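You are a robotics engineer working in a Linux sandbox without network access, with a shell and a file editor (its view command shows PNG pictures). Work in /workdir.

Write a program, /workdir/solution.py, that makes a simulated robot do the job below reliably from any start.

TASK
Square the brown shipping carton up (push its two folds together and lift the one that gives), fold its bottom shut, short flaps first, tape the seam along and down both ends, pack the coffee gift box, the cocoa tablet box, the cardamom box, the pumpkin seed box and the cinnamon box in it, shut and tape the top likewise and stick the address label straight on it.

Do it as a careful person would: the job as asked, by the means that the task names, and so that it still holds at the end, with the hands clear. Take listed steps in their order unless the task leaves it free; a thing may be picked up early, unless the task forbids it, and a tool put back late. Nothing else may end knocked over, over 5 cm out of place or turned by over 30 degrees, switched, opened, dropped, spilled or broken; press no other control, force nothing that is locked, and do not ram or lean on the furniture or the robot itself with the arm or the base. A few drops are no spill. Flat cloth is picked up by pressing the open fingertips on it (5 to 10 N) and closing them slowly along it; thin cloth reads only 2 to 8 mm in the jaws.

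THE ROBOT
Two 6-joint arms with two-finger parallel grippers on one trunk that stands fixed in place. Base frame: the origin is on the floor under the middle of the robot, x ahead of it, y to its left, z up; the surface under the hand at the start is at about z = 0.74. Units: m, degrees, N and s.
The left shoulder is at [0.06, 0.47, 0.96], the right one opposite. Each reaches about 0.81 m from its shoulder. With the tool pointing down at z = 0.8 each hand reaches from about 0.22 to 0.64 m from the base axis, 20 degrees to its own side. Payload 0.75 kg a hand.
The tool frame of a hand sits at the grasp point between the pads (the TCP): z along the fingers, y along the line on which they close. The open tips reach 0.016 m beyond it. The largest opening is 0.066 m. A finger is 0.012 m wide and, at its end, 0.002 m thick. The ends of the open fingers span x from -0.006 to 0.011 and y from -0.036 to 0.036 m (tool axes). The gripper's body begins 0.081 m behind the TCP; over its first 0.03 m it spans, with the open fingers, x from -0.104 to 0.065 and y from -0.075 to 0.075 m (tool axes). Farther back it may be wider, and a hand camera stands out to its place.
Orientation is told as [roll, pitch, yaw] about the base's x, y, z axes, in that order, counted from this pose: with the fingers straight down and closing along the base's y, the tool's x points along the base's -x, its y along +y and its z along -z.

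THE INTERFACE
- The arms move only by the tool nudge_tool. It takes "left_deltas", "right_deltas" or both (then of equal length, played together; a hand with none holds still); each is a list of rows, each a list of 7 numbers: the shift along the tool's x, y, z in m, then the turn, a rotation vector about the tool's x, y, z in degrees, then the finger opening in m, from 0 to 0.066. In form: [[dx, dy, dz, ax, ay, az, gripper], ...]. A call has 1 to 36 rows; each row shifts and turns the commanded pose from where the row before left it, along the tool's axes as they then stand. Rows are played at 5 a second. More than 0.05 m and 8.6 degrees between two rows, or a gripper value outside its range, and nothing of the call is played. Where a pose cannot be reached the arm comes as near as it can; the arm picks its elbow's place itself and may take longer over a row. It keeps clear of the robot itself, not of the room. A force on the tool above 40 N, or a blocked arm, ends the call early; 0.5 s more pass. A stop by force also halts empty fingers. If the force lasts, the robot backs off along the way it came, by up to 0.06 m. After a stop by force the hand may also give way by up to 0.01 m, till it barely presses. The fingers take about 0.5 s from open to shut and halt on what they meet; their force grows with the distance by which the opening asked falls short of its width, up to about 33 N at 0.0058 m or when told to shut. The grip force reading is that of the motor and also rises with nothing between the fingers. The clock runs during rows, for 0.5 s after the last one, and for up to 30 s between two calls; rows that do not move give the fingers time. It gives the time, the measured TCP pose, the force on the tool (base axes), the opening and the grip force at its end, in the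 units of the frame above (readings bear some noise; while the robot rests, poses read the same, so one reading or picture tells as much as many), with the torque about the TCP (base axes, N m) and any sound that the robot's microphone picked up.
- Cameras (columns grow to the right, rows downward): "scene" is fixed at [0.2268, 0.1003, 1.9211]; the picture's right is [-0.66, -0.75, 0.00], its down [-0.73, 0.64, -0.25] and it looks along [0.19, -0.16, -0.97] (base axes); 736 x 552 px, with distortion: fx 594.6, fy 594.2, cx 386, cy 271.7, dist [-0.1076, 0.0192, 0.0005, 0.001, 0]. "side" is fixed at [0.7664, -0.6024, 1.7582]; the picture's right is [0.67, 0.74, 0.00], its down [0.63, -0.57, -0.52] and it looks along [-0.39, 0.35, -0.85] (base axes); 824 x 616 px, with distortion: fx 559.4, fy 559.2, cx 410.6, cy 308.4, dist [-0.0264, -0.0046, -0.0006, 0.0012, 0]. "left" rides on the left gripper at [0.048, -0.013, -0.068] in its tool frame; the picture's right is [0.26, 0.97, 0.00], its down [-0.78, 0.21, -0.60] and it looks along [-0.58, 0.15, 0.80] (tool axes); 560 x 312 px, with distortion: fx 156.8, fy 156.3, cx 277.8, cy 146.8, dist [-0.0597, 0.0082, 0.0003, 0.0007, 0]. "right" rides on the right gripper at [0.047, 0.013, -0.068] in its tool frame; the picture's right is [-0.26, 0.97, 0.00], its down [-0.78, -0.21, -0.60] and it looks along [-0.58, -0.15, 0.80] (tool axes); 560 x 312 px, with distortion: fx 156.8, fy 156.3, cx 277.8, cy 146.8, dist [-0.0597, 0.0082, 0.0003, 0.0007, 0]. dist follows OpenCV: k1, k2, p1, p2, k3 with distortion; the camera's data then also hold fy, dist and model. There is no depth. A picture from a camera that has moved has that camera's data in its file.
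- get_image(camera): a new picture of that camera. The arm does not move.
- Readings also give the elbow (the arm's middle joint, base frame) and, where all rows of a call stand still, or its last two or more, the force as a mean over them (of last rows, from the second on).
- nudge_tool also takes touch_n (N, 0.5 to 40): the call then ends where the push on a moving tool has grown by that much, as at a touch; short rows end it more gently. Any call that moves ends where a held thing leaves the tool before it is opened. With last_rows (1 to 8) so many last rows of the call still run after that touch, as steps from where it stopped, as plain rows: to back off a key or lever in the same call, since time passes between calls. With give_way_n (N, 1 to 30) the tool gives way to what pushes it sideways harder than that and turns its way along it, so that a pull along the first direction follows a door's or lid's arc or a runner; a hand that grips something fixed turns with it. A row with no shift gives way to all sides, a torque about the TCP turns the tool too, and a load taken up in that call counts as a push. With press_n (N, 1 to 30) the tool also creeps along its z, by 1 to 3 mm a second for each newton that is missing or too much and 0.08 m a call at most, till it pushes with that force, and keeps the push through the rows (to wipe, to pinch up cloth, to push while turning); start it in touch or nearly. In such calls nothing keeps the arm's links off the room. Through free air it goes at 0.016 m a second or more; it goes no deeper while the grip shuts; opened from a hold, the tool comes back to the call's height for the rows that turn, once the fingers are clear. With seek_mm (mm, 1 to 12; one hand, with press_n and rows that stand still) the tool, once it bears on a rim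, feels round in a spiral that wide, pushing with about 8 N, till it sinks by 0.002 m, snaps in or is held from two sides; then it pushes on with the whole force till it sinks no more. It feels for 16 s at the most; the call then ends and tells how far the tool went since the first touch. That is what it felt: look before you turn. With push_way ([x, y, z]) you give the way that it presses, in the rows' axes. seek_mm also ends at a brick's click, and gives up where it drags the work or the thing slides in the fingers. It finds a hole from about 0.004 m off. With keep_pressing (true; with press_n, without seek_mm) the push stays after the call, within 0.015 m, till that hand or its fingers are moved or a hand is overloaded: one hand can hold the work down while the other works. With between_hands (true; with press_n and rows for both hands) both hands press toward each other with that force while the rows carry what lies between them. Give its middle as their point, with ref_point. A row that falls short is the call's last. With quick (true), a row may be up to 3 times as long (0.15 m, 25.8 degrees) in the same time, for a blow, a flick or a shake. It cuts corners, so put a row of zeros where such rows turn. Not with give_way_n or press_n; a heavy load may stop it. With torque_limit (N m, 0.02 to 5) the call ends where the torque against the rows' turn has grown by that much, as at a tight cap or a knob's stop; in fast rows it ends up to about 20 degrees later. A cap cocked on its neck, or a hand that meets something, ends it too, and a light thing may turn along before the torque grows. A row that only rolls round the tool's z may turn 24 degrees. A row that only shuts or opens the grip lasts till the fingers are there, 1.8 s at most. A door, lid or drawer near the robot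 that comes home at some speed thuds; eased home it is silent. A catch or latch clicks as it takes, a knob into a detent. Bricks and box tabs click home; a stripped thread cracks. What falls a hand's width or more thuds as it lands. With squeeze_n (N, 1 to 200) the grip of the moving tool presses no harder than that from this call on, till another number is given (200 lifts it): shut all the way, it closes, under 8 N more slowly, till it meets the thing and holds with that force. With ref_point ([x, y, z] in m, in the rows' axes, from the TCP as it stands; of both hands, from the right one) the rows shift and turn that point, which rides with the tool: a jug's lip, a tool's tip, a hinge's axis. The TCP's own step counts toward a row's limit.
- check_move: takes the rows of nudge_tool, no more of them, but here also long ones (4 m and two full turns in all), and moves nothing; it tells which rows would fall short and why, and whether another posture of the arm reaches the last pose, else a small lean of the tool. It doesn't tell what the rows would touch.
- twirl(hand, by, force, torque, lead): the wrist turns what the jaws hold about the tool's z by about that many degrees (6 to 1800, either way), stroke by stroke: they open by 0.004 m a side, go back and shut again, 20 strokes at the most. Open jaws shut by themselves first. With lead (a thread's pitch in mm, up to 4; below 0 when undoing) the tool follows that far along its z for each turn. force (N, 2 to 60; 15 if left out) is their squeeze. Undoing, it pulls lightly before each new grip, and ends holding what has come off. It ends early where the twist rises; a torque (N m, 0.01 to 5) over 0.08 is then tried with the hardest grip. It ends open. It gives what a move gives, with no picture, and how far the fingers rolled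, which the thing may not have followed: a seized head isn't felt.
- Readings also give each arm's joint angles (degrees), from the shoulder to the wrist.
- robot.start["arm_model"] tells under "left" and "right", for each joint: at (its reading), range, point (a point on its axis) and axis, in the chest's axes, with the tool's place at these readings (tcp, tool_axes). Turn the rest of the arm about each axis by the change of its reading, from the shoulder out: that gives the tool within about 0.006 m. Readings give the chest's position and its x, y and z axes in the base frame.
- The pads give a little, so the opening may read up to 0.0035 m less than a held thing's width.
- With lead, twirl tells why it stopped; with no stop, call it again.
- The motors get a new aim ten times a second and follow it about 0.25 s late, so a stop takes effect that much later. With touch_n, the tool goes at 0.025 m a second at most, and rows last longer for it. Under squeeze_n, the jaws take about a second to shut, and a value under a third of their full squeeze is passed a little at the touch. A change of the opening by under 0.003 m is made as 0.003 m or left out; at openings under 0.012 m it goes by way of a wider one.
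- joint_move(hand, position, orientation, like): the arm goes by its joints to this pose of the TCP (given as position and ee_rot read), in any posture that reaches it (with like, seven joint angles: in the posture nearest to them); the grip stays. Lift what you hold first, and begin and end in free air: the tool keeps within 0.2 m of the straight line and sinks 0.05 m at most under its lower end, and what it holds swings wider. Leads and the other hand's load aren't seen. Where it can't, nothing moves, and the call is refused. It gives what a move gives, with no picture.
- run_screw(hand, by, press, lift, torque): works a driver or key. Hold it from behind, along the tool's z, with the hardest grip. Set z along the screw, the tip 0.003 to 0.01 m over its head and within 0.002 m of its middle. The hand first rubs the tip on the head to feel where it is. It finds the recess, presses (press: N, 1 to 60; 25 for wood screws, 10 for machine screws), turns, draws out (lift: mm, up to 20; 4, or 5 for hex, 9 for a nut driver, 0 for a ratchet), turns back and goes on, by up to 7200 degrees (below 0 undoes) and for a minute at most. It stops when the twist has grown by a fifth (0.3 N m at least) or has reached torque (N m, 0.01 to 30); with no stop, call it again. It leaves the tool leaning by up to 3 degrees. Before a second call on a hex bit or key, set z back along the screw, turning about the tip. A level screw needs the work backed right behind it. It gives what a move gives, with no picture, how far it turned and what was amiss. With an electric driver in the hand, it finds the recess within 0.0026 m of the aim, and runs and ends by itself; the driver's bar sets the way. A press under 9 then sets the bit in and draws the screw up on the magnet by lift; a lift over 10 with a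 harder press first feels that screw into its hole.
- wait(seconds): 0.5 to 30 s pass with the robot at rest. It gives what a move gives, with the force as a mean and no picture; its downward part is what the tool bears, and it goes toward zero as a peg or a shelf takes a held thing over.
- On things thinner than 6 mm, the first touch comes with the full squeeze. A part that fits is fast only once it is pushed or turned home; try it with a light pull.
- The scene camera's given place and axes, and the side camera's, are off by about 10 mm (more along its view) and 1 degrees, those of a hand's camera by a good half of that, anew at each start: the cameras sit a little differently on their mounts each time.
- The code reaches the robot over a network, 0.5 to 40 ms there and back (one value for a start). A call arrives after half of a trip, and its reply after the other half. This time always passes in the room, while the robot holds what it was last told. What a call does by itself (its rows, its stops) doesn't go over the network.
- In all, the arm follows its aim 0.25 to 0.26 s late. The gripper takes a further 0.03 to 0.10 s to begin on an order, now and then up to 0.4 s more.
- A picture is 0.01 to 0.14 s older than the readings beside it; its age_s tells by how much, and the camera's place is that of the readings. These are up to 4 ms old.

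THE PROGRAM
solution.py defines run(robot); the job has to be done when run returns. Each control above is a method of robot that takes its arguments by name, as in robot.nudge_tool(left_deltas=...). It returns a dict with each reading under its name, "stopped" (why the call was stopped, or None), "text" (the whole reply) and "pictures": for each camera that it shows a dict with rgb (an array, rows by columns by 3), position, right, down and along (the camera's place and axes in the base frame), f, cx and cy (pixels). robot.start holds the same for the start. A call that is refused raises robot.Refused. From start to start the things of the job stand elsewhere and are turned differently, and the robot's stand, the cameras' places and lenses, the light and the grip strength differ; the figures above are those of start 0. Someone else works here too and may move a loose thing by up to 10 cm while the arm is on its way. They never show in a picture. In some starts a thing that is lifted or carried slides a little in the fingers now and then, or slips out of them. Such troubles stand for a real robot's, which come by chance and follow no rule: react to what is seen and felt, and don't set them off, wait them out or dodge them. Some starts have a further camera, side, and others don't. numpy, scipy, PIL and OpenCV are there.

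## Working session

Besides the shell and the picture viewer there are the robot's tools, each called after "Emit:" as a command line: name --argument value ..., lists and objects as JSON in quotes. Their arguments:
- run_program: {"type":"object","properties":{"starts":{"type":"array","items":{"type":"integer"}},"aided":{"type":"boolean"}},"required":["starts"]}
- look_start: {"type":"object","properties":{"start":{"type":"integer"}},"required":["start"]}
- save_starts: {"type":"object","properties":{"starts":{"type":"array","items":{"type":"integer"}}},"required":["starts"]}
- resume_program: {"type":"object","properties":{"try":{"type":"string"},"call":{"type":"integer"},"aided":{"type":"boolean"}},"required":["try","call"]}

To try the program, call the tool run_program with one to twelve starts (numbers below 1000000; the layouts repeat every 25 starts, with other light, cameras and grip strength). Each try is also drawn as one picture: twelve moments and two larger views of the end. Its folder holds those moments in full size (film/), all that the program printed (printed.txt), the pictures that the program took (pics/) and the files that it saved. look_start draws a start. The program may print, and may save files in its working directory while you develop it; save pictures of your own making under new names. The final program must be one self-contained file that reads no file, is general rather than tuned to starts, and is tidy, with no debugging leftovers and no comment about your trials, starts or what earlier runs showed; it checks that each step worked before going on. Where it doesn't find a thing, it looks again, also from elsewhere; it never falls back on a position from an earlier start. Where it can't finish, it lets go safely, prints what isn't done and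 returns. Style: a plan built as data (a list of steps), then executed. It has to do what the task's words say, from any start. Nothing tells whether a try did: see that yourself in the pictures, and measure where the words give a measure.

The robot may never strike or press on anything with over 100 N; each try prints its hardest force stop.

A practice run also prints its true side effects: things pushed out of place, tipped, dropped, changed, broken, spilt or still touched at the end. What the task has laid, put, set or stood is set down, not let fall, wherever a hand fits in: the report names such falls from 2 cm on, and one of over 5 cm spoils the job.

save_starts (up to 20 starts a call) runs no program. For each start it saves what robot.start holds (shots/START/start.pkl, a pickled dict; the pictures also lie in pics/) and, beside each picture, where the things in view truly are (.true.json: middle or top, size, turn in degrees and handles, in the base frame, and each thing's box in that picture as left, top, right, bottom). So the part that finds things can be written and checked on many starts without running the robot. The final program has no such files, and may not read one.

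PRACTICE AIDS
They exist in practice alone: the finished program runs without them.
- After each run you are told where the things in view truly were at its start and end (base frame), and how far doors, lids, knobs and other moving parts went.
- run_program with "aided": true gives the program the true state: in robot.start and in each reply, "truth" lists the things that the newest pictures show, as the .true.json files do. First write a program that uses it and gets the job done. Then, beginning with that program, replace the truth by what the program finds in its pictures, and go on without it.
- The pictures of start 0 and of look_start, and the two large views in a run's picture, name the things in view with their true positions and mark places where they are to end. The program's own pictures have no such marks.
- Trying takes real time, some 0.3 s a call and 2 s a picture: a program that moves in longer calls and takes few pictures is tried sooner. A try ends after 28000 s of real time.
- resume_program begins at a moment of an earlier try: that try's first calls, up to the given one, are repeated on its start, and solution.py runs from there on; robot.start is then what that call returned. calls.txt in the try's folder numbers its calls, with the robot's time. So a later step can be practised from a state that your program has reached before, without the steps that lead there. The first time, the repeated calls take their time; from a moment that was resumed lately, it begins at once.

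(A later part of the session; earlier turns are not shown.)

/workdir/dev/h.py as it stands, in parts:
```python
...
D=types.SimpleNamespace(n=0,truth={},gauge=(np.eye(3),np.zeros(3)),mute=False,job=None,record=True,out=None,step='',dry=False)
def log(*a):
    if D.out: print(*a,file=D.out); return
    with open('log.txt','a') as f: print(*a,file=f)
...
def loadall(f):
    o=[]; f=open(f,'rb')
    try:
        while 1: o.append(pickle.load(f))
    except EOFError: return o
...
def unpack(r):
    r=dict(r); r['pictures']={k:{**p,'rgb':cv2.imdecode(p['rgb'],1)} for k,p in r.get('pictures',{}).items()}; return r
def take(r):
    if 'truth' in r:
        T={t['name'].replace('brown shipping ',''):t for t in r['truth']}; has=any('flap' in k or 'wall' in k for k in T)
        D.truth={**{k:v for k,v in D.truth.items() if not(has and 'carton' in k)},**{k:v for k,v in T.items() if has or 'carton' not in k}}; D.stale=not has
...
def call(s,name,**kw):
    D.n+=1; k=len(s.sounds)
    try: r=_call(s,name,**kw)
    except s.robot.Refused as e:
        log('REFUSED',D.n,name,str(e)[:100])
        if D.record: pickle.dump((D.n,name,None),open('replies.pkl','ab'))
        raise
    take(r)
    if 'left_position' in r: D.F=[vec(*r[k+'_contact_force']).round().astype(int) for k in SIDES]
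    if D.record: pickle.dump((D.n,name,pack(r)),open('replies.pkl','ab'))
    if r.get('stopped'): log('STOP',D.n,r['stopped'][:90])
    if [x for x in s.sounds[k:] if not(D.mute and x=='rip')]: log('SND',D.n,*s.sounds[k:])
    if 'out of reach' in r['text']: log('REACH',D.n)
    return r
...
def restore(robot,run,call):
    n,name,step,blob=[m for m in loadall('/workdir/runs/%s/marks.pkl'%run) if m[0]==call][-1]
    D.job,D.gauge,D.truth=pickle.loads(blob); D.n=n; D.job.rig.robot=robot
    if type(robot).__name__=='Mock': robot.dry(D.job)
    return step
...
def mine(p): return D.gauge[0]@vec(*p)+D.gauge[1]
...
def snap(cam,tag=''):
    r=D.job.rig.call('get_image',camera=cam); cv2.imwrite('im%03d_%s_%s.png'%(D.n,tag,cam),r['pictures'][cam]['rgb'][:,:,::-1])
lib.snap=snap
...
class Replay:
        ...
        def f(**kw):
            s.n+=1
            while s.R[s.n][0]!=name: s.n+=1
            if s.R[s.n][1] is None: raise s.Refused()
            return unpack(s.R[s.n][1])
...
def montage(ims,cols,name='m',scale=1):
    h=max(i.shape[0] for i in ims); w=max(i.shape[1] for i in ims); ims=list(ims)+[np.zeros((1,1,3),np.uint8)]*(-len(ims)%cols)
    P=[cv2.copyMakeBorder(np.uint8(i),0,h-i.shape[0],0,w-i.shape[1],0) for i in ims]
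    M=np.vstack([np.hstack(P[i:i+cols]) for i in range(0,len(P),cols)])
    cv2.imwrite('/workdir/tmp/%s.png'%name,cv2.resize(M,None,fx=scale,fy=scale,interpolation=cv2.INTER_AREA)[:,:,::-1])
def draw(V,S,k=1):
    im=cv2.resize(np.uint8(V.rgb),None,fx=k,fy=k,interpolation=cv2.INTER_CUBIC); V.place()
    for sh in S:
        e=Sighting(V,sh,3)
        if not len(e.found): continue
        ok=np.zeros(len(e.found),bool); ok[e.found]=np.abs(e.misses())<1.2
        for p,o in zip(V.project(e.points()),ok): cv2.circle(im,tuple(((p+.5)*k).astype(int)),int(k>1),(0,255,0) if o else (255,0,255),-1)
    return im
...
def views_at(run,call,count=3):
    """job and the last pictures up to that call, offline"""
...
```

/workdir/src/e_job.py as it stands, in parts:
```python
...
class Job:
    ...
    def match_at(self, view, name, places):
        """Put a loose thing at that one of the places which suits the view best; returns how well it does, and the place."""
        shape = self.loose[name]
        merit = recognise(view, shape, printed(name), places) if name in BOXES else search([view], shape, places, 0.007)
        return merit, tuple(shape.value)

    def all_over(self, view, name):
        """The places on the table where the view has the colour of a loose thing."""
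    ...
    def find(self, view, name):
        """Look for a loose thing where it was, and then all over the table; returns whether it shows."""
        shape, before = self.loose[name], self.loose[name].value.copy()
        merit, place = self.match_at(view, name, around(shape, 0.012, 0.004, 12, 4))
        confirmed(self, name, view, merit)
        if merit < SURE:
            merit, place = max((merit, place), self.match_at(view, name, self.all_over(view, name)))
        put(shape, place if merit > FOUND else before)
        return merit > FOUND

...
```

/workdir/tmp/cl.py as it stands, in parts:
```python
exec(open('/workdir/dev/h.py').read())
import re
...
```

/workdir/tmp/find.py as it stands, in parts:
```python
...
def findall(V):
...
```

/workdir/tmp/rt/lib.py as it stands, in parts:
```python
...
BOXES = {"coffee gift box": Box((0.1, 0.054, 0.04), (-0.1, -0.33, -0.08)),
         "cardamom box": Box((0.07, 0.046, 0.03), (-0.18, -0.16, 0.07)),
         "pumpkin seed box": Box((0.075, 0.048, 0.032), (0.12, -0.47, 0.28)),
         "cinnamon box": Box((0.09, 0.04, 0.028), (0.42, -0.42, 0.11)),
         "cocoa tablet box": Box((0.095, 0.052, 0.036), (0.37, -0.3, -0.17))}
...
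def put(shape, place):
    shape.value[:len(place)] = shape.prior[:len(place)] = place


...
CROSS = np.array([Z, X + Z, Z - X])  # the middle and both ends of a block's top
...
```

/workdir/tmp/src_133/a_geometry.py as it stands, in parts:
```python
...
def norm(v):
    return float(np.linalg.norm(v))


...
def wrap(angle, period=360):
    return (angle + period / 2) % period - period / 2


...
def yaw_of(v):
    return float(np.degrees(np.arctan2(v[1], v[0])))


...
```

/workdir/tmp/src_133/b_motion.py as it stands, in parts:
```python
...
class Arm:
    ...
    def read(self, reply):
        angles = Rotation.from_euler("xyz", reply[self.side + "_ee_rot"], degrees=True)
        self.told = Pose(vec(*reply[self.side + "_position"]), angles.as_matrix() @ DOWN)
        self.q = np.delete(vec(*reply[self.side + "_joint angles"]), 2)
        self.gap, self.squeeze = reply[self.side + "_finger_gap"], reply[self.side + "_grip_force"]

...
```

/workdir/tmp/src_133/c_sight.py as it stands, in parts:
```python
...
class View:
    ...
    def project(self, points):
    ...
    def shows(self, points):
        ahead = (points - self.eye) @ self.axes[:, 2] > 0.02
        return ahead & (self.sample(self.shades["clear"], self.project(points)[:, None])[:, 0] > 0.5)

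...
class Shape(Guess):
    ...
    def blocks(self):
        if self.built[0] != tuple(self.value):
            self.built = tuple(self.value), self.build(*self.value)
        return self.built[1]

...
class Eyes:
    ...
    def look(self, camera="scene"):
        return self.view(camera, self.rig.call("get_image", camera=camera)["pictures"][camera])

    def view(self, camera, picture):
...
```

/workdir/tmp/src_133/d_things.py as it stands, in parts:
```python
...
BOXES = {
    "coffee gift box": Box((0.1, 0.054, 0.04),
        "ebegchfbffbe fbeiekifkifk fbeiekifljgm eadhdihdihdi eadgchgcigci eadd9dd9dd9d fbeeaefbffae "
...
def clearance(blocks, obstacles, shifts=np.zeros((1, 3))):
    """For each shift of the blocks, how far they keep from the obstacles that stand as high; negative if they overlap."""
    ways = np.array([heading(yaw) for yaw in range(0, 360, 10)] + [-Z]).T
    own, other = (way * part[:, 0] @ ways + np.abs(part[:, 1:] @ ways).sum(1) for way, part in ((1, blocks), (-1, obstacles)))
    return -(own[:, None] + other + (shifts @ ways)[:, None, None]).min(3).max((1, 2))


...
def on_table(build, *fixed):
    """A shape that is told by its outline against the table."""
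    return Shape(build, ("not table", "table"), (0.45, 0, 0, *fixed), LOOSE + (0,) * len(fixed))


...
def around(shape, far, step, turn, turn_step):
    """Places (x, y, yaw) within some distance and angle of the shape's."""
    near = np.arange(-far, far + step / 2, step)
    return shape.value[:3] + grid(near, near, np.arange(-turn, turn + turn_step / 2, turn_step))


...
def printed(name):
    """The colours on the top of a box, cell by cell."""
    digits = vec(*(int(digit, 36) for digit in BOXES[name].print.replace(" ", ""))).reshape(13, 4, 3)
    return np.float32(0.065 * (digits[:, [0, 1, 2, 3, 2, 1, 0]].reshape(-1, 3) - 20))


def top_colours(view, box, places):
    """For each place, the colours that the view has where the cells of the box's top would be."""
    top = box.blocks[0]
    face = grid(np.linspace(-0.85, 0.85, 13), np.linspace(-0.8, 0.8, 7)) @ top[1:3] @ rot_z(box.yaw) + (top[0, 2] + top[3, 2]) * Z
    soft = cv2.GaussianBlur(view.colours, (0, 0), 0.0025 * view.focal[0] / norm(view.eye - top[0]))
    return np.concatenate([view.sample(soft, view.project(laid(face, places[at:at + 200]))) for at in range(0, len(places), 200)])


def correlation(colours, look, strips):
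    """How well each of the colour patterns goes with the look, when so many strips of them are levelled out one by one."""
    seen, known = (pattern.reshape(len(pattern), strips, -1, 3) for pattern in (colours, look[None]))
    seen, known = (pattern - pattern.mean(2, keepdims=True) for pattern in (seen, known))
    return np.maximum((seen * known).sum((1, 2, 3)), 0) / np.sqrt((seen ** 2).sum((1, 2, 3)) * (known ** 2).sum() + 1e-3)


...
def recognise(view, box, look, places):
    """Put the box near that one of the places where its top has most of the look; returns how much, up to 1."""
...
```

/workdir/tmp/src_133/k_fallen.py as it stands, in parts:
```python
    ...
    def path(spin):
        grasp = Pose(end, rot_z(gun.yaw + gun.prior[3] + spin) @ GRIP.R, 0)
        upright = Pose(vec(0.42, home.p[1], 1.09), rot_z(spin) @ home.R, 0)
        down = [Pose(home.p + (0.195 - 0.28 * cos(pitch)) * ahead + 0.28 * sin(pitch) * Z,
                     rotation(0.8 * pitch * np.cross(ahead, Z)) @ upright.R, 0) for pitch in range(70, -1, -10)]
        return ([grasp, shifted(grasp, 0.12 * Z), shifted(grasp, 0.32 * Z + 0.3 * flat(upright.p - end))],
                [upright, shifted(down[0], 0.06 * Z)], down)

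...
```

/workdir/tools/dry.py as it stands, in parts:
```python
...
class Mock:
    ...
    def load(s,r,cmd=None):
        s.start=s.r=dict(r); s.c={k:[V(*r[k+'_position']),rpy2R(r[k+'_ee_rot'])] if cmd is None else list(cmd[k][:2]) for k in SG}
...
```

```bash
cd /workdir && grep -n "confirm.*coff" runs/138_start6023/log.txt | head; cat > tmp/a1.py <<'E'
exec(open('/workdir/dev/h.py').read())
name='coffee gift box'
def parts(V,box,look,places):
    c=top_colours(V,box,places)
    return correlation(c,look,1),np.linalg.norm((c-look).mean(1)[:,:2],axis=1),correlation(c,look,13),(c-look).mean(1)
job,Vs=views_at('138_start6023',218,2)
box=job.loose[name]; look=printed(name); t=D.truth[name]; p=mine(t['centre']); print('true',p,t['yaw']-90+yaw_of(D.gauge[0][:,0]),'held',box.value[:3])
ims=[]
for V in Vs:
    b=deepcopy(box); put(b,(p[0],p[1],t['yaw']-90+yaw_of(D.gauge[0][:,0])+(0 if abs(wrap(t['yaw']-90-box.yaw))<90 else 180)))
    print('at truth',parts(V,b,look,b.value[None,:3]))
    m=recognise(V,b,look,around(b,.012,.004,12,4)); print(m,b.value[:3],parts(V,b,look,b.value[None,:3]))
    c=top_colours(V,b,b.value[None,:3])[0]; print(c.reshape(13,7,3).mean(1).T.round(2))
    ims.append(draw(V,[b],1))
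    job.loose[name]=deepcopy(box)
    print('near',job.match_at(V,name,around(job.loose[name],.012,.004,12,4))); print('all over',job.match_at(V,name,job.all_over(V,name)))
    ims.append(draw(V,[job.loose[name]],1))
print(look.reshape(13,7,3).mean(1).T.round(2))
montage(ims,2)
E
python tmp/a1.py
```

```text
4:  confirm 4 coff scene 0.02
144:  confirm 218 coff hand 0.58
145:  confirm 221 coff scene 0.64
146:  confirm 225 coff hand 0.57
147:  confirm 228 coff scene 0.64
148:  confirm 230 coff hand 0.58
149:  confirm 233 coff scene 0.64
150:  confirm 236 coff hand 0.57
163:  confirm 251 coff scene 0.63
164:  confirm 255 coff hand 0.58
true [0.4416 0.2151 0.76  ] 13.367571872750165 held [ 0.4404  0.2161 15.8952]
at truth (array([0.9694], dtype=float32), array([0.0121], dtype=float32), array([0.7896], dtype=float32), array([[0.0106, 0.0058, 0.0527]], dtype=float32))
0.88884586 [ 0.4406  0.2161 15.3676] (array([0.9776], dtype=float32), array([0.0075], dtype=float32), array([0.8266], dtype=float32), array([[0.0075, 0.0008, 0.045 ]], dtype=float32))
[[-0.3  -0.17 -0.16 -0.27 -0.32 -0.41 -0.31  0.01  0.14  0.13  0.13  0.13  0.12]
 [-0.55 -0.42 -0.4  -0.53 -0.57 -0.65 -0.58 -0.29 -0.16 -0.13 -0.15 -0.15 -0.14]
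 [-0.3  -0.05 -0.03 -0.26 -0.31 -0.49 -0.36  0.25  0.4   0.54  0.56  0.54  0.51]]
near (np.float32(0.8886343), (np.float64(0.44041116210365433), np.float64(0.21614958580488852), np.float64(15.895241164076097), np.float64(0.1), np.float64(0.054), np.float64(0.04)))
all over (np.float32(0.88712937), (np.float64(0.44000000000000006), np.float64(0.21600000000000086), np.float64(15.0), np.float64(0.1), np.float64(0.054), np.float64(0.04)))
at truth (array([0.8884], dtype=float32), array([0.31], dtype=float32), array([0.6859], dtype=float32), array([[ 0.0305, -0.3085, -0.5031]], dtype=float32))
0.5803789 [ 0.4426  0.2141 13.3676] (array([0.8731], dtype=float32), array([0.2992], dtype=float32), array([0.6852], dtype=float32), array([[ 0.0374, -0.2969, -0.4952]], dtype=float32))
[[-0.45 -0.21 -0.18 -0.35 -0.3  -0.47 -0.27  0.13  0.26  0.25  0.25  0.23  0.2 ]
 [-0.72 -0.5  -0.57 -0.93 -1.   -1.16 -1.02 -0.62 -0.45 -0.43 -0.44 -0.41 -0.34]
 [-0.49 -0.12 -0.29 -0.97 -1.14 -1.43 -1.15 -0.35 -0.13  0.02  0.05  0.08 -0.09]]
near (np.float32(0.58207417), (np.float64(0.44241116210365433), np.float64(0.21414958580488852), np.float64(13.895241164076097), np.float64(0.1), np.float64(0.054), np.float64(0.04)))
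all over (np.float32(0.62738794), (np.float64(0.384), np.float64(0.20100000000000084), np.float64(193.0), np.float64(0.1), np.float64(0.054), np.float64(0.04)))
[[-0.32 -0.19 -0.18 -0.25 -0.3  -0.44 -0.34 -0.02  0.13  0.13  0.13  0.13  0.13]
 [-0.57 -0.42 -0.41 -0.51 -0.56 -0.7  -0.61 -0.3  -0.14 -0.13 -0.13 -0.13 -0.13]
 [-0.32 -0.11 -0.07 -0.22 -0.24 -0.46 -0.37  0.14  0.3   0.45  0.46  0.46  0.43]]
```

View /workdir/tmp/m.png

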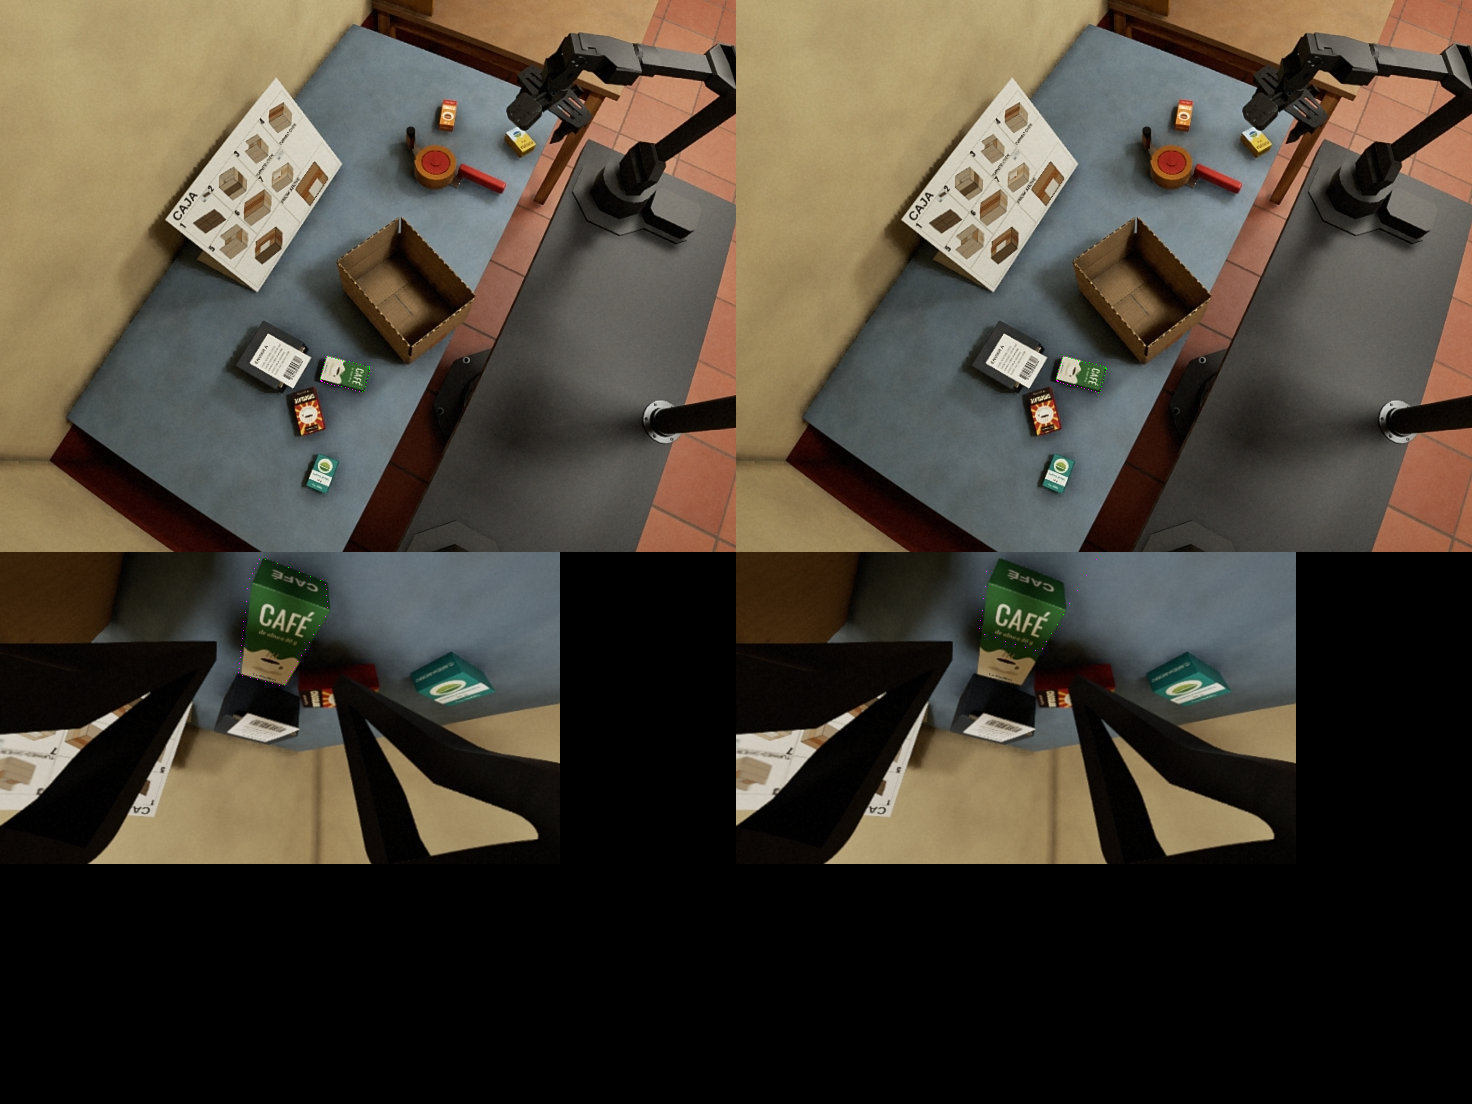

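```bash
cd /workdir && cat > tmp/a2.py <<'E'
exec(open('/workdir/dev/h.py').read())
name='coffee gift box'
job,Vs=views_at('138_start6019',228,1); V=Vs[0]
m,pl=job.match_at(V,name,job.all_over(V,name)); print(m,np.round(pl,3))
b=job.loose[name]; print('clear of carton',clearance(b.blocks,job.carton.blocks))
im=np.uint8(V.rgb).copy(); top=b.blocks[0]
P=np.array([top[0]+top[3]+sx*top[1]+sy*top[2] for sx,sy in((1,1),(1,-1),(-1,-1),(-1,1))])
im=cv2.resize(im,None,fx=2,fy=2); cv2.polylines(im,[np.int32(V.project(P)*2)],True,(255,0,255),1)
cv2.imwrite('tmp/m.png',im[300:800,400:1100,::-1])
E
python tmp/a2.py; ls runs | grep -c . ; ls runs/*/log.txt | wc -l; grep -h "confirm.*hand" runs/1[23]*/log.txt | awk '{print $3, $5}' | sort -k1,1 -k2,2n | awk '{a[$1]=a[$1]" "$2} END{for(k in a) print k, a[k]}' | cut -c1-260; sed -n 1,200p src/z_plan.py
```

```text
0.56585807 [  0.4    -0.084 250.      0.1     0.054   0.04 ]
clear of carton [-0.0553]
292
249
tape  0.00 0.00 0.00 0.00 0.00 0.00 0.00 0.00 0.00 0.00 0.00 0.00 0.00 0.00 0.00 0.00 0.00 0.00 0.00 0.00 0.00 0.00 0.00 0.00 0.00 0.00 0.00 0.00 0.00 0.00 0.00 0.00 0.70 0.71 0.72 0.73 0.74 0.75 0.75 0.75 0.76 0.76 0.76 0.77 0.77 0.77 0.77 0.77 0.77 0.77 0.77
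cinn  0.74 0.75 0.75 0.75 0.76 0.76 0.76 0.76 0.76 0.76 0.77 0.77 0.80 0.81 0.81 0.81 0.81 0.82 0.82 0.82 0.82 0.83 0.83 0.83 0.84 0.84 0.85 0.85 0.85 0.85 0.85 0.86 0.86 0.86 0.86 0.87 0.87 0.87 0.87 0.89 0.89 0.89 0.89 0.89 0.89 0.90 0.90 0.90 0.92
addr  0.75 0.85 0.86 0.87 0.88 0.89 0.89 0.90 0.90 0.90 0.91 0.91 0.91 0.91 0.93 0.94 0.94 0.94 0.94 0.94 0.94 0.94 0.94 0.94 0.95 0.95 0.95 0.95 0.95 0.95 0.95 0.95
coff  0.32 0.33 0.33 0.34 0.56 0.57 0.57 0.58 0.58 0.58 0.58 0.58 0.73 0.74 0.74 0.77 0.77 0.79 0.81 0.81 0.82 0.82 0.82 0.83 0.83 0.83 0.84 0.84 0.84 0.84 0.84 0.85 0.85 0.85 0.85 0.85 0.86 0.86 0.86 0.86 0.86 0.86 0.87 0.87 0.87 0.87 0.87 0.87 0.87 0.87 0.87
pump  0.00 0.11 0.27 0.75 0.75 0.75 0.76 0.77 0.78 0.82 0.82 0.83 0.84 0.85 0.85 0.85 0.85 0.85 0.86 0.86 0.87 0.87 0.87 0.87 0.87 0.87 0.87 0.87 0.88 0.88 0.88 0.88 0.88 0.88 0.88 0.89 0.89 0.89 0.89 0.89 0.89 0.89 0.89 0.89 0.89 0.90 0.90 0.90 0.90
card  0.12 0.15 0.15 0.75 0.77 0.77 0.77 0.78 0.79 0.81 0.81 0.82 0.84 0.84 0.85 0.85 0.85 0.85 0.87 0.87 0.88 0.88 0.89 0.89 0.89 0.89 0.90 0.90 0.91 0.91 0.91 0.92 0.92 0.92 0.92 0.92 0.94 0.94 0.94 0.94 0.94 0.94 0.94 0.95 0.95 0.95 0.96 0.96 0.96 0.96 0.97
coco  0.67 0.68 0.68 0.68 0.69 0.70 0.70 0.71 0.72 0.72 0.72 0.72 0.74 0.74 0.74 0.74 0.75 0.75 0.75 0.76 0.76 0.76 0.76 0.77 0.77 0.78 0.78 0.79 0.79 0.80 0.81 0.81 0.82 0.83 0.83 0.83 0.83 0.84 0.84 0.84 0.84 0.85 0.86 0.86 0.86 0.86 0.86 0.86 0.86 0.86 0.86


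# --------------------------------------------------------------------------- after a mishap

def withdraw(job, arm):
    """Lift a hand clear of the carton; one that carries nothing is opened and drawn back first."""
    if job.taken and job.taken.arm is arm:
        lowest = roller_of(arm.pose)[2] - 0.04 if job.taken.name == "tape gun" else arm.tips[2]
    else:
        job.rig.grip(**{arm.side: min(arm.gap + 0.025, OPEN)})
        job.rig.move_one(arm, backed(arm.goal, 0.025), step=0.008)
        lowest = arm.tips[2]
    job.rig.move_one(arm, shifted(arm.goal, max(1.02 - lowest, 0) * Z), step=0.012)


def put_back(job):
    """Lay down what a hand still holds where it was taken."""
    if not job.taken:
        return
    arm, name, pose = job.taken
    if name == "tape gun" and holds_gun(arm):
        put_gun_back(job)
    elif name == "address label" or arm.gap > 0.01:
        job.rig.swing_one(arm, shifted(pose, 0.12 * Z, 0))
        job.rig.move_one(arm, pose._replace(gap=0), step=0.008)
        job.rig.move_one(arm, [pose, backed(pose, 0.06), shifted(backed(pose, 0.06), 0.1 * Z)], step=0.008)
    job.taken = None
    arm.trim[:] = 0


def park(job):
    job.rig.swing(*(None if job.taken and job.taken.arm is arm else PARKED for arm in job.rig.arms.values()))


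def let_go(job):
    """Get both hands empty and out of the way, as far as that can be done."""
    rig = job.rig
    moves = [partial(withdraw, job, arm) for arm in rig.arms.values() if norm(arm.goal_q - PARKED.q) > 1]
    for move in moves + [partial(put_back, job), partial(park, job)]:
        try:
            move()
        except (Trouble, rig.robot.Refused) as trouble:
            print("While letting go:", trouble)


def review(job):
    """Find out afresh where the carton is and how its flaps stand."""
    require(not job.taken, "a hand is not empty")
    site = job.site
    if site.level == LYING:
        shapes = [Carton(site._replace(opening=angle), wall_doubt=6) for angle in (2, 12, 24)] + [Carton(FIRST_SITE, wall_doubt=12)]
    else:
        shapes = [Carton(site, flaps, 8, 8) for flaps in (UP, (10, 10, 40, 40), (10, 10, 90, 90), SHUT)]
    job.inspect(*shapes, far=0.18, turn=44)
    job.rig.swing(PARKED, PARKED)


# --------------------------------------------------------------------------- the plan

ATTEMPTS = 4
PACKING_SITE = Site(vec(0.4, 0, 0), 157, ON_BOTTOM)
SLOTS = {"coffee gift box": Slot(-0.056, -0.038, 0, 22, (25, -17)),
         "cocoa tablet box": Slot(0.056, -0.038, 0, 22, (0,)),
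         "cardamom box": Slot(0.045, 0.036, 0, 20, (6,)),
         "pumpkin seed box": Slot(-0.052, 0.036, 0, 20, (24, -20)),
         "cinnamon box": Slot(-0.052, 0.03, 0.032, 16, (21, -20))}
TAPING = [take_gun, tape_far_end, tape_seam, tape_near_end, put_gun_back, check_tape]

# Each stage begins and ends with empty hands. After a mishap it begins anew, and steps that are done pass by themselves.
PLAN = [("find the things", [survey]),
        ("square the carton up", [make_room, open_carton, stand_carton_up, square_carton]),
        ("fold the bottom's short flaps", [fold_bottom_short_flaps]),
        ("shut and tape the bottom", [retrieve_gun, partial(move_carton, site=WORK_SITE), fold_long_flaps, *TAPING]),
        ("turn the carton over", [retrieve_gun, partial(roll_carton, site=Site(vec(0.4, -0.025, 0), 162, ON_END), grip=(-0.025, 0.012)),
                                  partial(roll_carton, site=PACKING_SITE, grip=(-0.036, 0.025)),
                                  partial(move_carton, site=PACKING_SITE)]),
        *((f"pack the {name}", [partial(pack_box, name=name, slot=slot)]) for name, slot in SLOTS.items()),
        ("shut and tape the top", [retrieve_gun, partial(move_carton, site=WORK_SITE._replace(level=ON_BOTTOM)),
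                                   partial(fold_top_short_flaps, along=0.06), partial(fold_long_flaps, along=0.06), *TAPING]),
        ("stick the label on", [take_label, stick_label]),
        ("rub the label on", [rub_label]),
        ("have the tape gun lie in its place", [retrieve_gun])]


def carry_out(job, steps):
    """Go through the steps of a stage, anew after each mishap; returns whether they have all worked."""
    for attempt in range(ATTEMPTS):
        try:
            if attempt and survey not in steps:
                review(job)
            for step in steps:
                step(job)
            return True
        except Exception as trouble:
            print("Trouble:", trouble)
            let_go(job)
    return False


def run(robot):
    job = Job(robot)
    for index, (_, steps) in enumerate(PLAN):
        if not carry_out(job, steps):
            print("Not done:", "; ".join(name for name, _ in PLAN[index:]))
            return
    print("The carton is packed, taped and labelled.")
```

View /workdir/tmp/m.png

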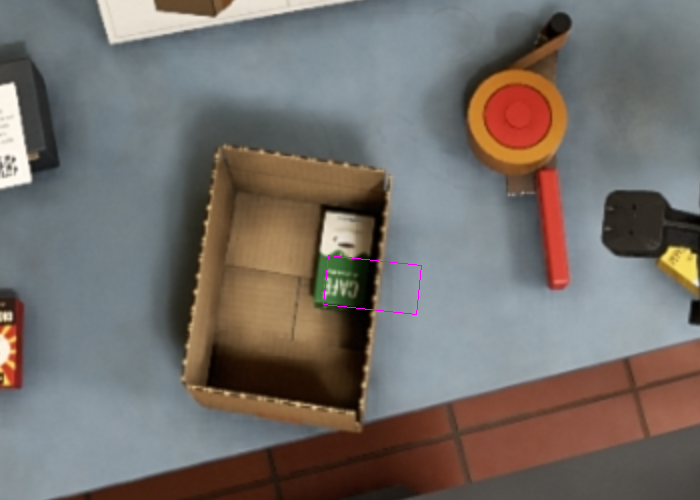

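```bash
cd /workdir && ls runs/*/replies.pkl | wc -l; grep -l "over .* coff" runs/*/log.txt | sed 's/log.txt/replies.pkl/' | xargs ls 2>/dev/null | wc -l; grep -l "over .* coff" runs/*/log.txt | sed 's/log.txt/replies.pkl/' | xargs ls 2>/dev/null | cut -d/ -f2 | tr '\n' ' '; df -h . | tail -1; grep -n "hover_over\|\.find(\|\.update(\|FOUND\|SURE\|GLIMPSED\|all_over\|match_at" src/*.py | cut -c1-190
```

```text
193
91
074_start4 087_start11 089_start4 090_start13 090_start4 090_start7 095_start4 096_start13 096_start7 100_start0 100_start1 105_start2 105_start5 111_start24 111_start3 111_start6 111_start8 112_start10 112_start12 112_start14 112_start15 112_start9 114_start11 114_start16 114_start17 114_start18 114_start19 114_start20 116_start11 116_start13 116_start17 116_start20 116_start22 116_start4 117_start0 117_start1 117_start21 117_start23 117_start7 118_start1001 118_start1005 118_start1011 118_start1012 118_start1024 118_start5 120_start2013 120_start2019 121_start3003 121_start3004 121_start3006 121_start3009 121_start3010 121_start3014 121_start3015 121_start3016 121_start3018 121_start3020 121_start3022 121_start3023 127_start4000 127_start4001 127_start4002 127_start4003 127_start4004 127_start4005 127_start4006 127_start4007 127_start4008 127_start4009 127_start4010 127_start4011 128_start4007 129_start4007 130_start4012 130_start4013 130_start4014 130_start4015 130_start4016 130_start4017 130_start4018 130_start4019 130_start4020 130_start4022 130_start4023 136_start4020 136_start5002 136_start5006 136_start5012 136_start5014 136_start5016 138_start6019 /dev/vda        252G   16G   67G  19% /
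src/e_job.py:7:GLIMPSED, FOUND, SURE = 0.2, 0.55, 0.78  # shares of a thing's outline or look that match
src/e_job.py:64:        self.update(views[0])
src/e_job.py:77:    def match_at(self, view, name, places):
src/e_job.py:83:    def all_over(self, view, name):
src/e_job.py:95:        merit, place = self.match_at(view, name, around(shape, 0.012, 0.004, 12, 4))
src/e_job.py:97:        if merit < SURE:
src/e_job.py:98:            merit, place = max((merit, place), self.match_at(view, name, self.all_over(view, name)))
src/e_job.py:99:        put(shape, place if merit > FOUND else before)
src/e_job.py:100:        return merit > FOUND
src/e_job.py:105:                if view.shows(shape.blocks[0, 0] + CROSS @ shape.blocks[0, 1:]).all() and self.find(view, name)]
src/e_job.py:107:    def hover_over(self, name, arm, grasp, height):
src/e_job.py:113:            if name not in self.update(view):
src/e_job.py:114:                self.find(view, name)
src/e_job.py:119:            if self.find(view, name) and norm(shape.centre - centre) < 0.025 and abs(wrap(shape.yaw - yaw)) < 20:
src/e_job.py:135:    marks = [job.carton] + [shape for name, shape in job.loose.items() if job.find(before, name)]
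src/e_job.py:148:        require(any(job.find(view, name) for view in [after] + views), f"the {name} is not to be seen")
src/h_tape.py:54:    job.hover_over("tape gun", arm, partial(on_gun, arm), 0.07)
src/i_pack.py:88:        grasp = job.hover_over(name, arm, partial(on_box, job, arm, name, slot), 0.078)
src/i_pack.py:96:        merit, _ = job.match_at(job.eyes.look(arm.side), name, around(box, 0.004, 0.004, 4, 4))
src/i_pack.py:98:        if merit > GLIMPSED and norm(box.centre - centre) < 0.007:
src/i_pack.py:147:    require(name not in job.update(view), f"the {name} is not in the carton")
src/j_label.py:19:    job.hover_over("address label", arm, lambda shape: tips_at(label_end(shape), pointing(shape.yaw + 180, 55, -1), OPEN), 0.06)
src/j_label.py:98:    require(found > FOUND and abs(wrap(label.yaw - site.yaw)) < 5, "the label does not lie straight on the carton")
```

```bash
cd /workdir && cat > tmp/a3.py <<'E'
exec(open('/workdir/dev/h.py').read())
import re
D.record=False; D.out=open('/dev/null','w')
runs=sorted(os.path.dirname(f) for f in glob.glob('runs/1[1-3]*/replies.pkl') if int(f[5:8])>=116 and os.path.exists(os.path.dirname(f)+'/log.txt'))[int(sys.argv[1])::2]
NAMES={n[:4]:n for n in BOXES}; out=[]
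for run in runs:
    L=open(run+'/log.txt').read()
    hov={int(n):NAMES[k] for n,k in re.findall(r'  over (\d+) (coff|coco|card|pump|cinn)',L)}
    if '138_start6023' in run: hov={218:NAMES['coff'],225:NAMES['coff']}
    aft={int(n):NAMES[k] for k,n in re.findall(r'(coff|coco|card|pump|cinn) out \d+.*\n(?:SND.*\n)*  seen (\d+)',L)}
    if not hov: continue
    marks=loadall(run+'/marks.pkl'); marks=[m for m in marks if m[1].startswith('pack_box')]
    RR=[x for x in loadall(run+'/replies.pkl') if x[2]]
    for m,nxt in zip(marks,[x[0] for x in marks[1:]]+[10**6]):
        try: D.job,D.gauge,D.truth=pickle.loads(m[3])
        except Exception as e: print('skip',run,e); break
        job=D.job
        for n,k,r in RR:
            if not m[0]<n<=nxt: continue
            take(r)
            if 'left_position' in r:
                for a in job.rig.arms.values(): a.read(r)
            if k=='get_image' and (n in hov or n in aft):
                (cam,p),=unpack(r)['pictures'].items(); V=job.eyes.view(cam,p); name=hov.get(n) or aft[n]
                if name not in job.loose: continue
                box=job.loose[name]; look=printed(name); rec=dict(run=run,n=n,name=name,cam=cam); keep_=box.value.copy()
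                places=job.all_over(V,name)
                if n in hov:
                    t=D.truth.get(name)
                    if not t: continue
                    p=mine(t['centre']); yaw=t['yaw']-90+yaw_of(D.gauge[0][:,0]); put(box,(p[0],p[1],yaw))
                    rec['true']=recognise(V,box,look,np.vstack([around(box,.006,.003,4,4),around(box,.006,.003,4,4)+(0,0,180)]))
                    c=top_colours(V,box,box.value[None,:3]); rec['parts']=(correlation(c,look,1)[0],correlation(c,look,13)[0],*(c-look).mean(1)[0])
                    places=places[(np.linalg.norm(places[:,:2]-box.value[:2],axis=1)>.035)|(np.abs(wrap(places[:,2]-box.yaw))>40)]
                    rec['at']=box.value[:3].copy()
                rec['false']=recognise(V,box,look,places); rec['fat']=box.value[:3].copy(); rec['clear']=clearance(box.blocks,job.carton.blocks)[0]
                c=top_colours(V,box,box.value[None,:3]); rec['fparts']=(correlation(c,look,1)[0],correlation(c,look,13)[0],*(c-look).mean(1)[0])
                rec['shown']=V.shows(box.blocks[0,0]+CROSS@box.blocks[0,1:]).all()
                put(box,keep_); out.append(rec)
    pickle.dump(out,open('tmp/a3_%s.pkl'%sys.argv[1],'wb'))
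E
(OMP_NUM_THREADS=1 timeout 560 python tmp/a3.py 0 & OMP_NUM_THREADS=1 timeout 560 python tmp/a3.py 1 & wait) 2>&1 | tail; cat > tmp/a4.py <<'E'
import pickle,numpy as np
np.set_printoptions(precision=2,suppress=True,linewidth=200)
R=pickle.load(open('tmp/a3_0.pkl','rb'))+pickle.load(open('tmp/a3_1.pkl','rb'))
H=[r for r in R if 'true' in r]; S=[r for r in R if 'true' not in r]; print(len(H),len(S))
print('lowest true'); [print(r['run'][5:],r['name'][:4],'%.2f'%r['true'],np.array(r['parts']),'false %.2f'%r['false']) for r in sorted(H,key=lambda r:r['true'])[:10]]
print('largest tint'); [print(r['run'][5:],r['name'][:4],'%.2f'%r['true'],np.array(r['parts']),'false %.2f'%r['false']) for r in sorted(H,key=lambda r:-np.hypot(*r['parts'][2:4]))[:8]]
print('highest false hand'); [print(r['run'][5:],r['name'][:4],'%.2f'%r['true'],'false %.2f'%r['false'],np.array(r['fparts']),r['fat']-r['at'],'%.3f'%r['clear'],r['shown']) for r in sorted(H,key=lambda r:-r['false'])[:12]]
print('highest false scene'); [print(r['run'][5:],r['name'][:4],'false %.2f'%r['false'],np.array(r['fparts']),r['fat'],'%.3f'%r['clear'],r['shown']) for r in sorted(S,key=lambda r:-r['false'])[:14]]
E
python tmp/a4.py
```

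```text
  File "/workdir/tmp/lib_27097.py", line 937, in top_colours
    top = box.blocks[0]
          ^^^^^^^^^^
  File "/workdir/tmp/lib_27097.py", line 625, in blocks
    self.built = tuple(self.value), self.build(*self.value)
                                    ~~~~~~~~~~^^^^^^^^^^^^^
  File "/workdir/tmp/lib_27097.py", line 899, in lying_box
    return block(vec(x, y, TABLE + size[2] / 2), rot_z(yaw), vec(*size) / 2)[None]
                                   ~~~~^^^
IndexError: tuple index out of rangeTraceback (most recent call last):
  File "/workdir/tmp/a4.py", line 3, in <module>
    R=pickle.load(open('tmp/a3_0.pkl','rb'))+pickle.load(open('tmp/a3_1.pkl','rb'))
                  ~~~~^^^^^^^^^^^^^^^^^^^^^
FileNotFoundError: [Errno 2] No such file or directory: 'tmp/a3_0.pkl'
```

```bash
cd /workdir && python - <<'E'
s=open('tmp/a3.py').read()
s=s.replace("        job=D.job\n","        job=D.job\n        for nm in BOXES:\n            if nm in job.loose: old=job.loose[nm].value[:3]; job.loose[nm]=on_table(lying_box,*BOXES[nm].size); put(job.loose[nm],old)\n")
open('tmp/a3.py','w').write(s)
E
(OMP_NUM_THREADS=1 timeout 560 python tmp/a3.py 0 & OMP_NUM_THREADS=1 timeout 560 python tmp/a3.py 1 & wait) 2>&1 | tail; python tmp/a4.py
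```

```text
341 311
lowest true
138_start6023 coff 0.57 [ 0.88  0.68  0.04 -0.3  -0.5 ] false 0.64
138_start6023 coff 0.58 [ 0.87  0.69  0.04 -0.3  -0.5 ] false 0.63
117_start23 coff 0.66 [ 0.84  0.69  0.02 -0.26 -0.47] false 0.59
121_start3004 coco 0.67 [ 0.84  0.64 -0.05  0.11 -0.  ] false 0.44
127_start4003 coco 0.68 [ 0.8   0.71 -0.01  0.02 -0.07] false 0.40
121_start3003 coco 0.68 [ 0.8   0.72  0.02 -0.03 -0.1 ] false 0.44
127_start4006 coco 0.68 [ 0.81  0.7  -0.05  0.07 -0.1 ] false 0.42
130_start4017 coco 0.69 [ 0.86  0.63 -0.04  0.08 -0.04] false 0.45
117_start23 coco 0.70 [ 0.83  0.71 -0.02  0.05 -0.09] false 0.41
127_start4004 coco 0.70 [ 0.86  0.67 -0.04  0.07  0.04] false 0.46
largest tint
138_start6023 coff 0.57 [ 0.88  0.68  0.04 -0.3  -0.5 ] false 0.64
138_start6023 coff 0.58 [ 0.87  0.69  0.04 -0.3  -0.5 ] false 0.63
117_start23 coff 0.66 [ 0.84  0.69  0.02 -0.26 -0.47] false 0.59
116_start4 cinn 0.80 [ 0.91  0.84 -0.25  0.07 -0.13] false 0.13
121_start3023 coff 0.73 [ 0.85  0.73  0.04 -0.24 -0.41] false 0.60
130_start4023 coff 0.74 [ 0.87  0.72  0.03 -0.24 -0.48] false 0.59
121_start3010 cinn 0.76 [ 0.88  0.76  0.2  -0.14 -0.29] false 0.17
136_start5014 cinn 0.75 [ 0.85  0.77  0.16 -0.16 -0.26] false 0.17
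highest false hand
127_start4009 coff 0.87 false 0.70 [ 0.81  0.75 -0.02 -0.02 -0.56] [  0.05  -0.   179.94] 0.110 False
136_start5006 coff 0.84 false 0.69 [ 0.81  0.72 -0.11  0.03 -0.17] [ -0.05  -0.04 180.03] 0.299 False
127_start4006 coff 0.83 false 0.69 [ 0.81  0.71 -0.1   0.07 -0.11] [ -0.05  -0.04 183.78] 0.292 False
121_start3006 coff 0.85 false 0.66 [ 0.79  0.7  -0.11  0.03 -0.1 ] [ -0.04  -0.04 181.04] 0.293 False
127_start4007 coco 0.76 false 0.64 [ 0.72  0.78 -0.16  0.17  0.05] [  0.01   0.   451.41] 0.043 True
138_start6023 coff 0.57 false 0.64 [ 0.85  0.56 -0.1  -0.02 -0.43] [ -0.06  -0.01 179.63] 0.040 False
128_start4007 coco 0.78 false 0.63 [ 0.71  0.78 -0.17  0.17  0.07] [  0.01   0.   452.41] 0.043 True
138_start6023 coff 0.58 false 0.63 [ 0.84  0.55 -0.1  -0.01 -0.41] [ -0.06  -0.01 179.63] 0.040 False
129_start4007 coco 0.72 false 0.62 [ 0.72  0.75 -0.16  0.16  0.03] [  0.01   0.   452.41] 0.040 True
130_start4013 coco 0.86 false 0.60 [ 0.69  0.77 -0.1   0.12  0.21] [  0.01  -0.01 447.03] 0.247 True
116_start13 coco 0.86 false 0.60 [ 0.69  0.76 -0.11  0.13  0.2 ] [  0.01  -0.01 447.43] 0.239 True
121_start3023 coff 0.73 false 0.60 [ 0.83  0.52 -0.1   0.05 -0.35] [ -0.06  -0.02 179.57] 0.048 False
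highest false scene
138_start6019 coff false 0.57 [ 0.72  0.61  0.04  0.06 -0.65] [  0.4   -0.08 250.  ] -0.055 True
121_start3020 coff false 0.53 [ 0.68  0.6   0.04  0.06 -0.83] [  0.4   -0.08 247.  ] -0.058 True
121_start3006 coff false 0.49 [ 0.68  0.5   0.06  0.07 -0.81] [  0.39  -0.08 245.  ] -0.053 True
127_start4006 coff false 0.48 [ 0.69  0.48  0.06  0.07 -0.78] [  0.4   -0.08 242.  ] -0.059 True
116_start11 pump false 0.47 [ 0.76  0.39  0.17  0.13 -0.26] [ 0.73 -0.04 47.  ] 0.180 True
118_start1024 coff false 0.47 [ 0.68  0.48  0.11 -0.04 -0.79] [  0.45  -0.12 251.  ] -0.047 True
117_start23 coff false 0.45 [ 0.68  0.44  0.05  0.08 -0.84] [  0.4   -0.08 250.  ] -0.052 True
127_start4000 coco false 0.45 [ 0.64  0.49 -0.23  0.08 -0.43] [  0.35  -0.57 194.  ] 0.422 False
130_start4016 coco false 0.45 [ 0.68  0.43 -0.04  0.01 -0.27] [  0.38  -0.52 296.  ] 0.362 False
116_start13 pump false 0.44 [ 0.81  0.3   0.06  0.24 -0.5 ] [  0.56  -0.08 334.  ] 0.013 True
127_start4004 pump false 0.44 [ 0.74  0.36  0.16  0.14 -0.32] [ 0.71 -0.03 31.  ] 0.133 True
118_start1011 coff false 0.44 [ 0.66  0.45  0.1   0.04 -0.77] [  0.46  -0.08 251.  ] -0.050 True
117_start7 pump false 0.44 [ 0.74  0.35  0.24 -0.06 -0.79] [  0.54  -0.38 109.  ] 0.206 True
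136_start5002 coco false 0.43 [ 0.56  0.62 -0.21  0.14  0.2 ] [  0.7    0.01 174.  ] 0.102 True
```

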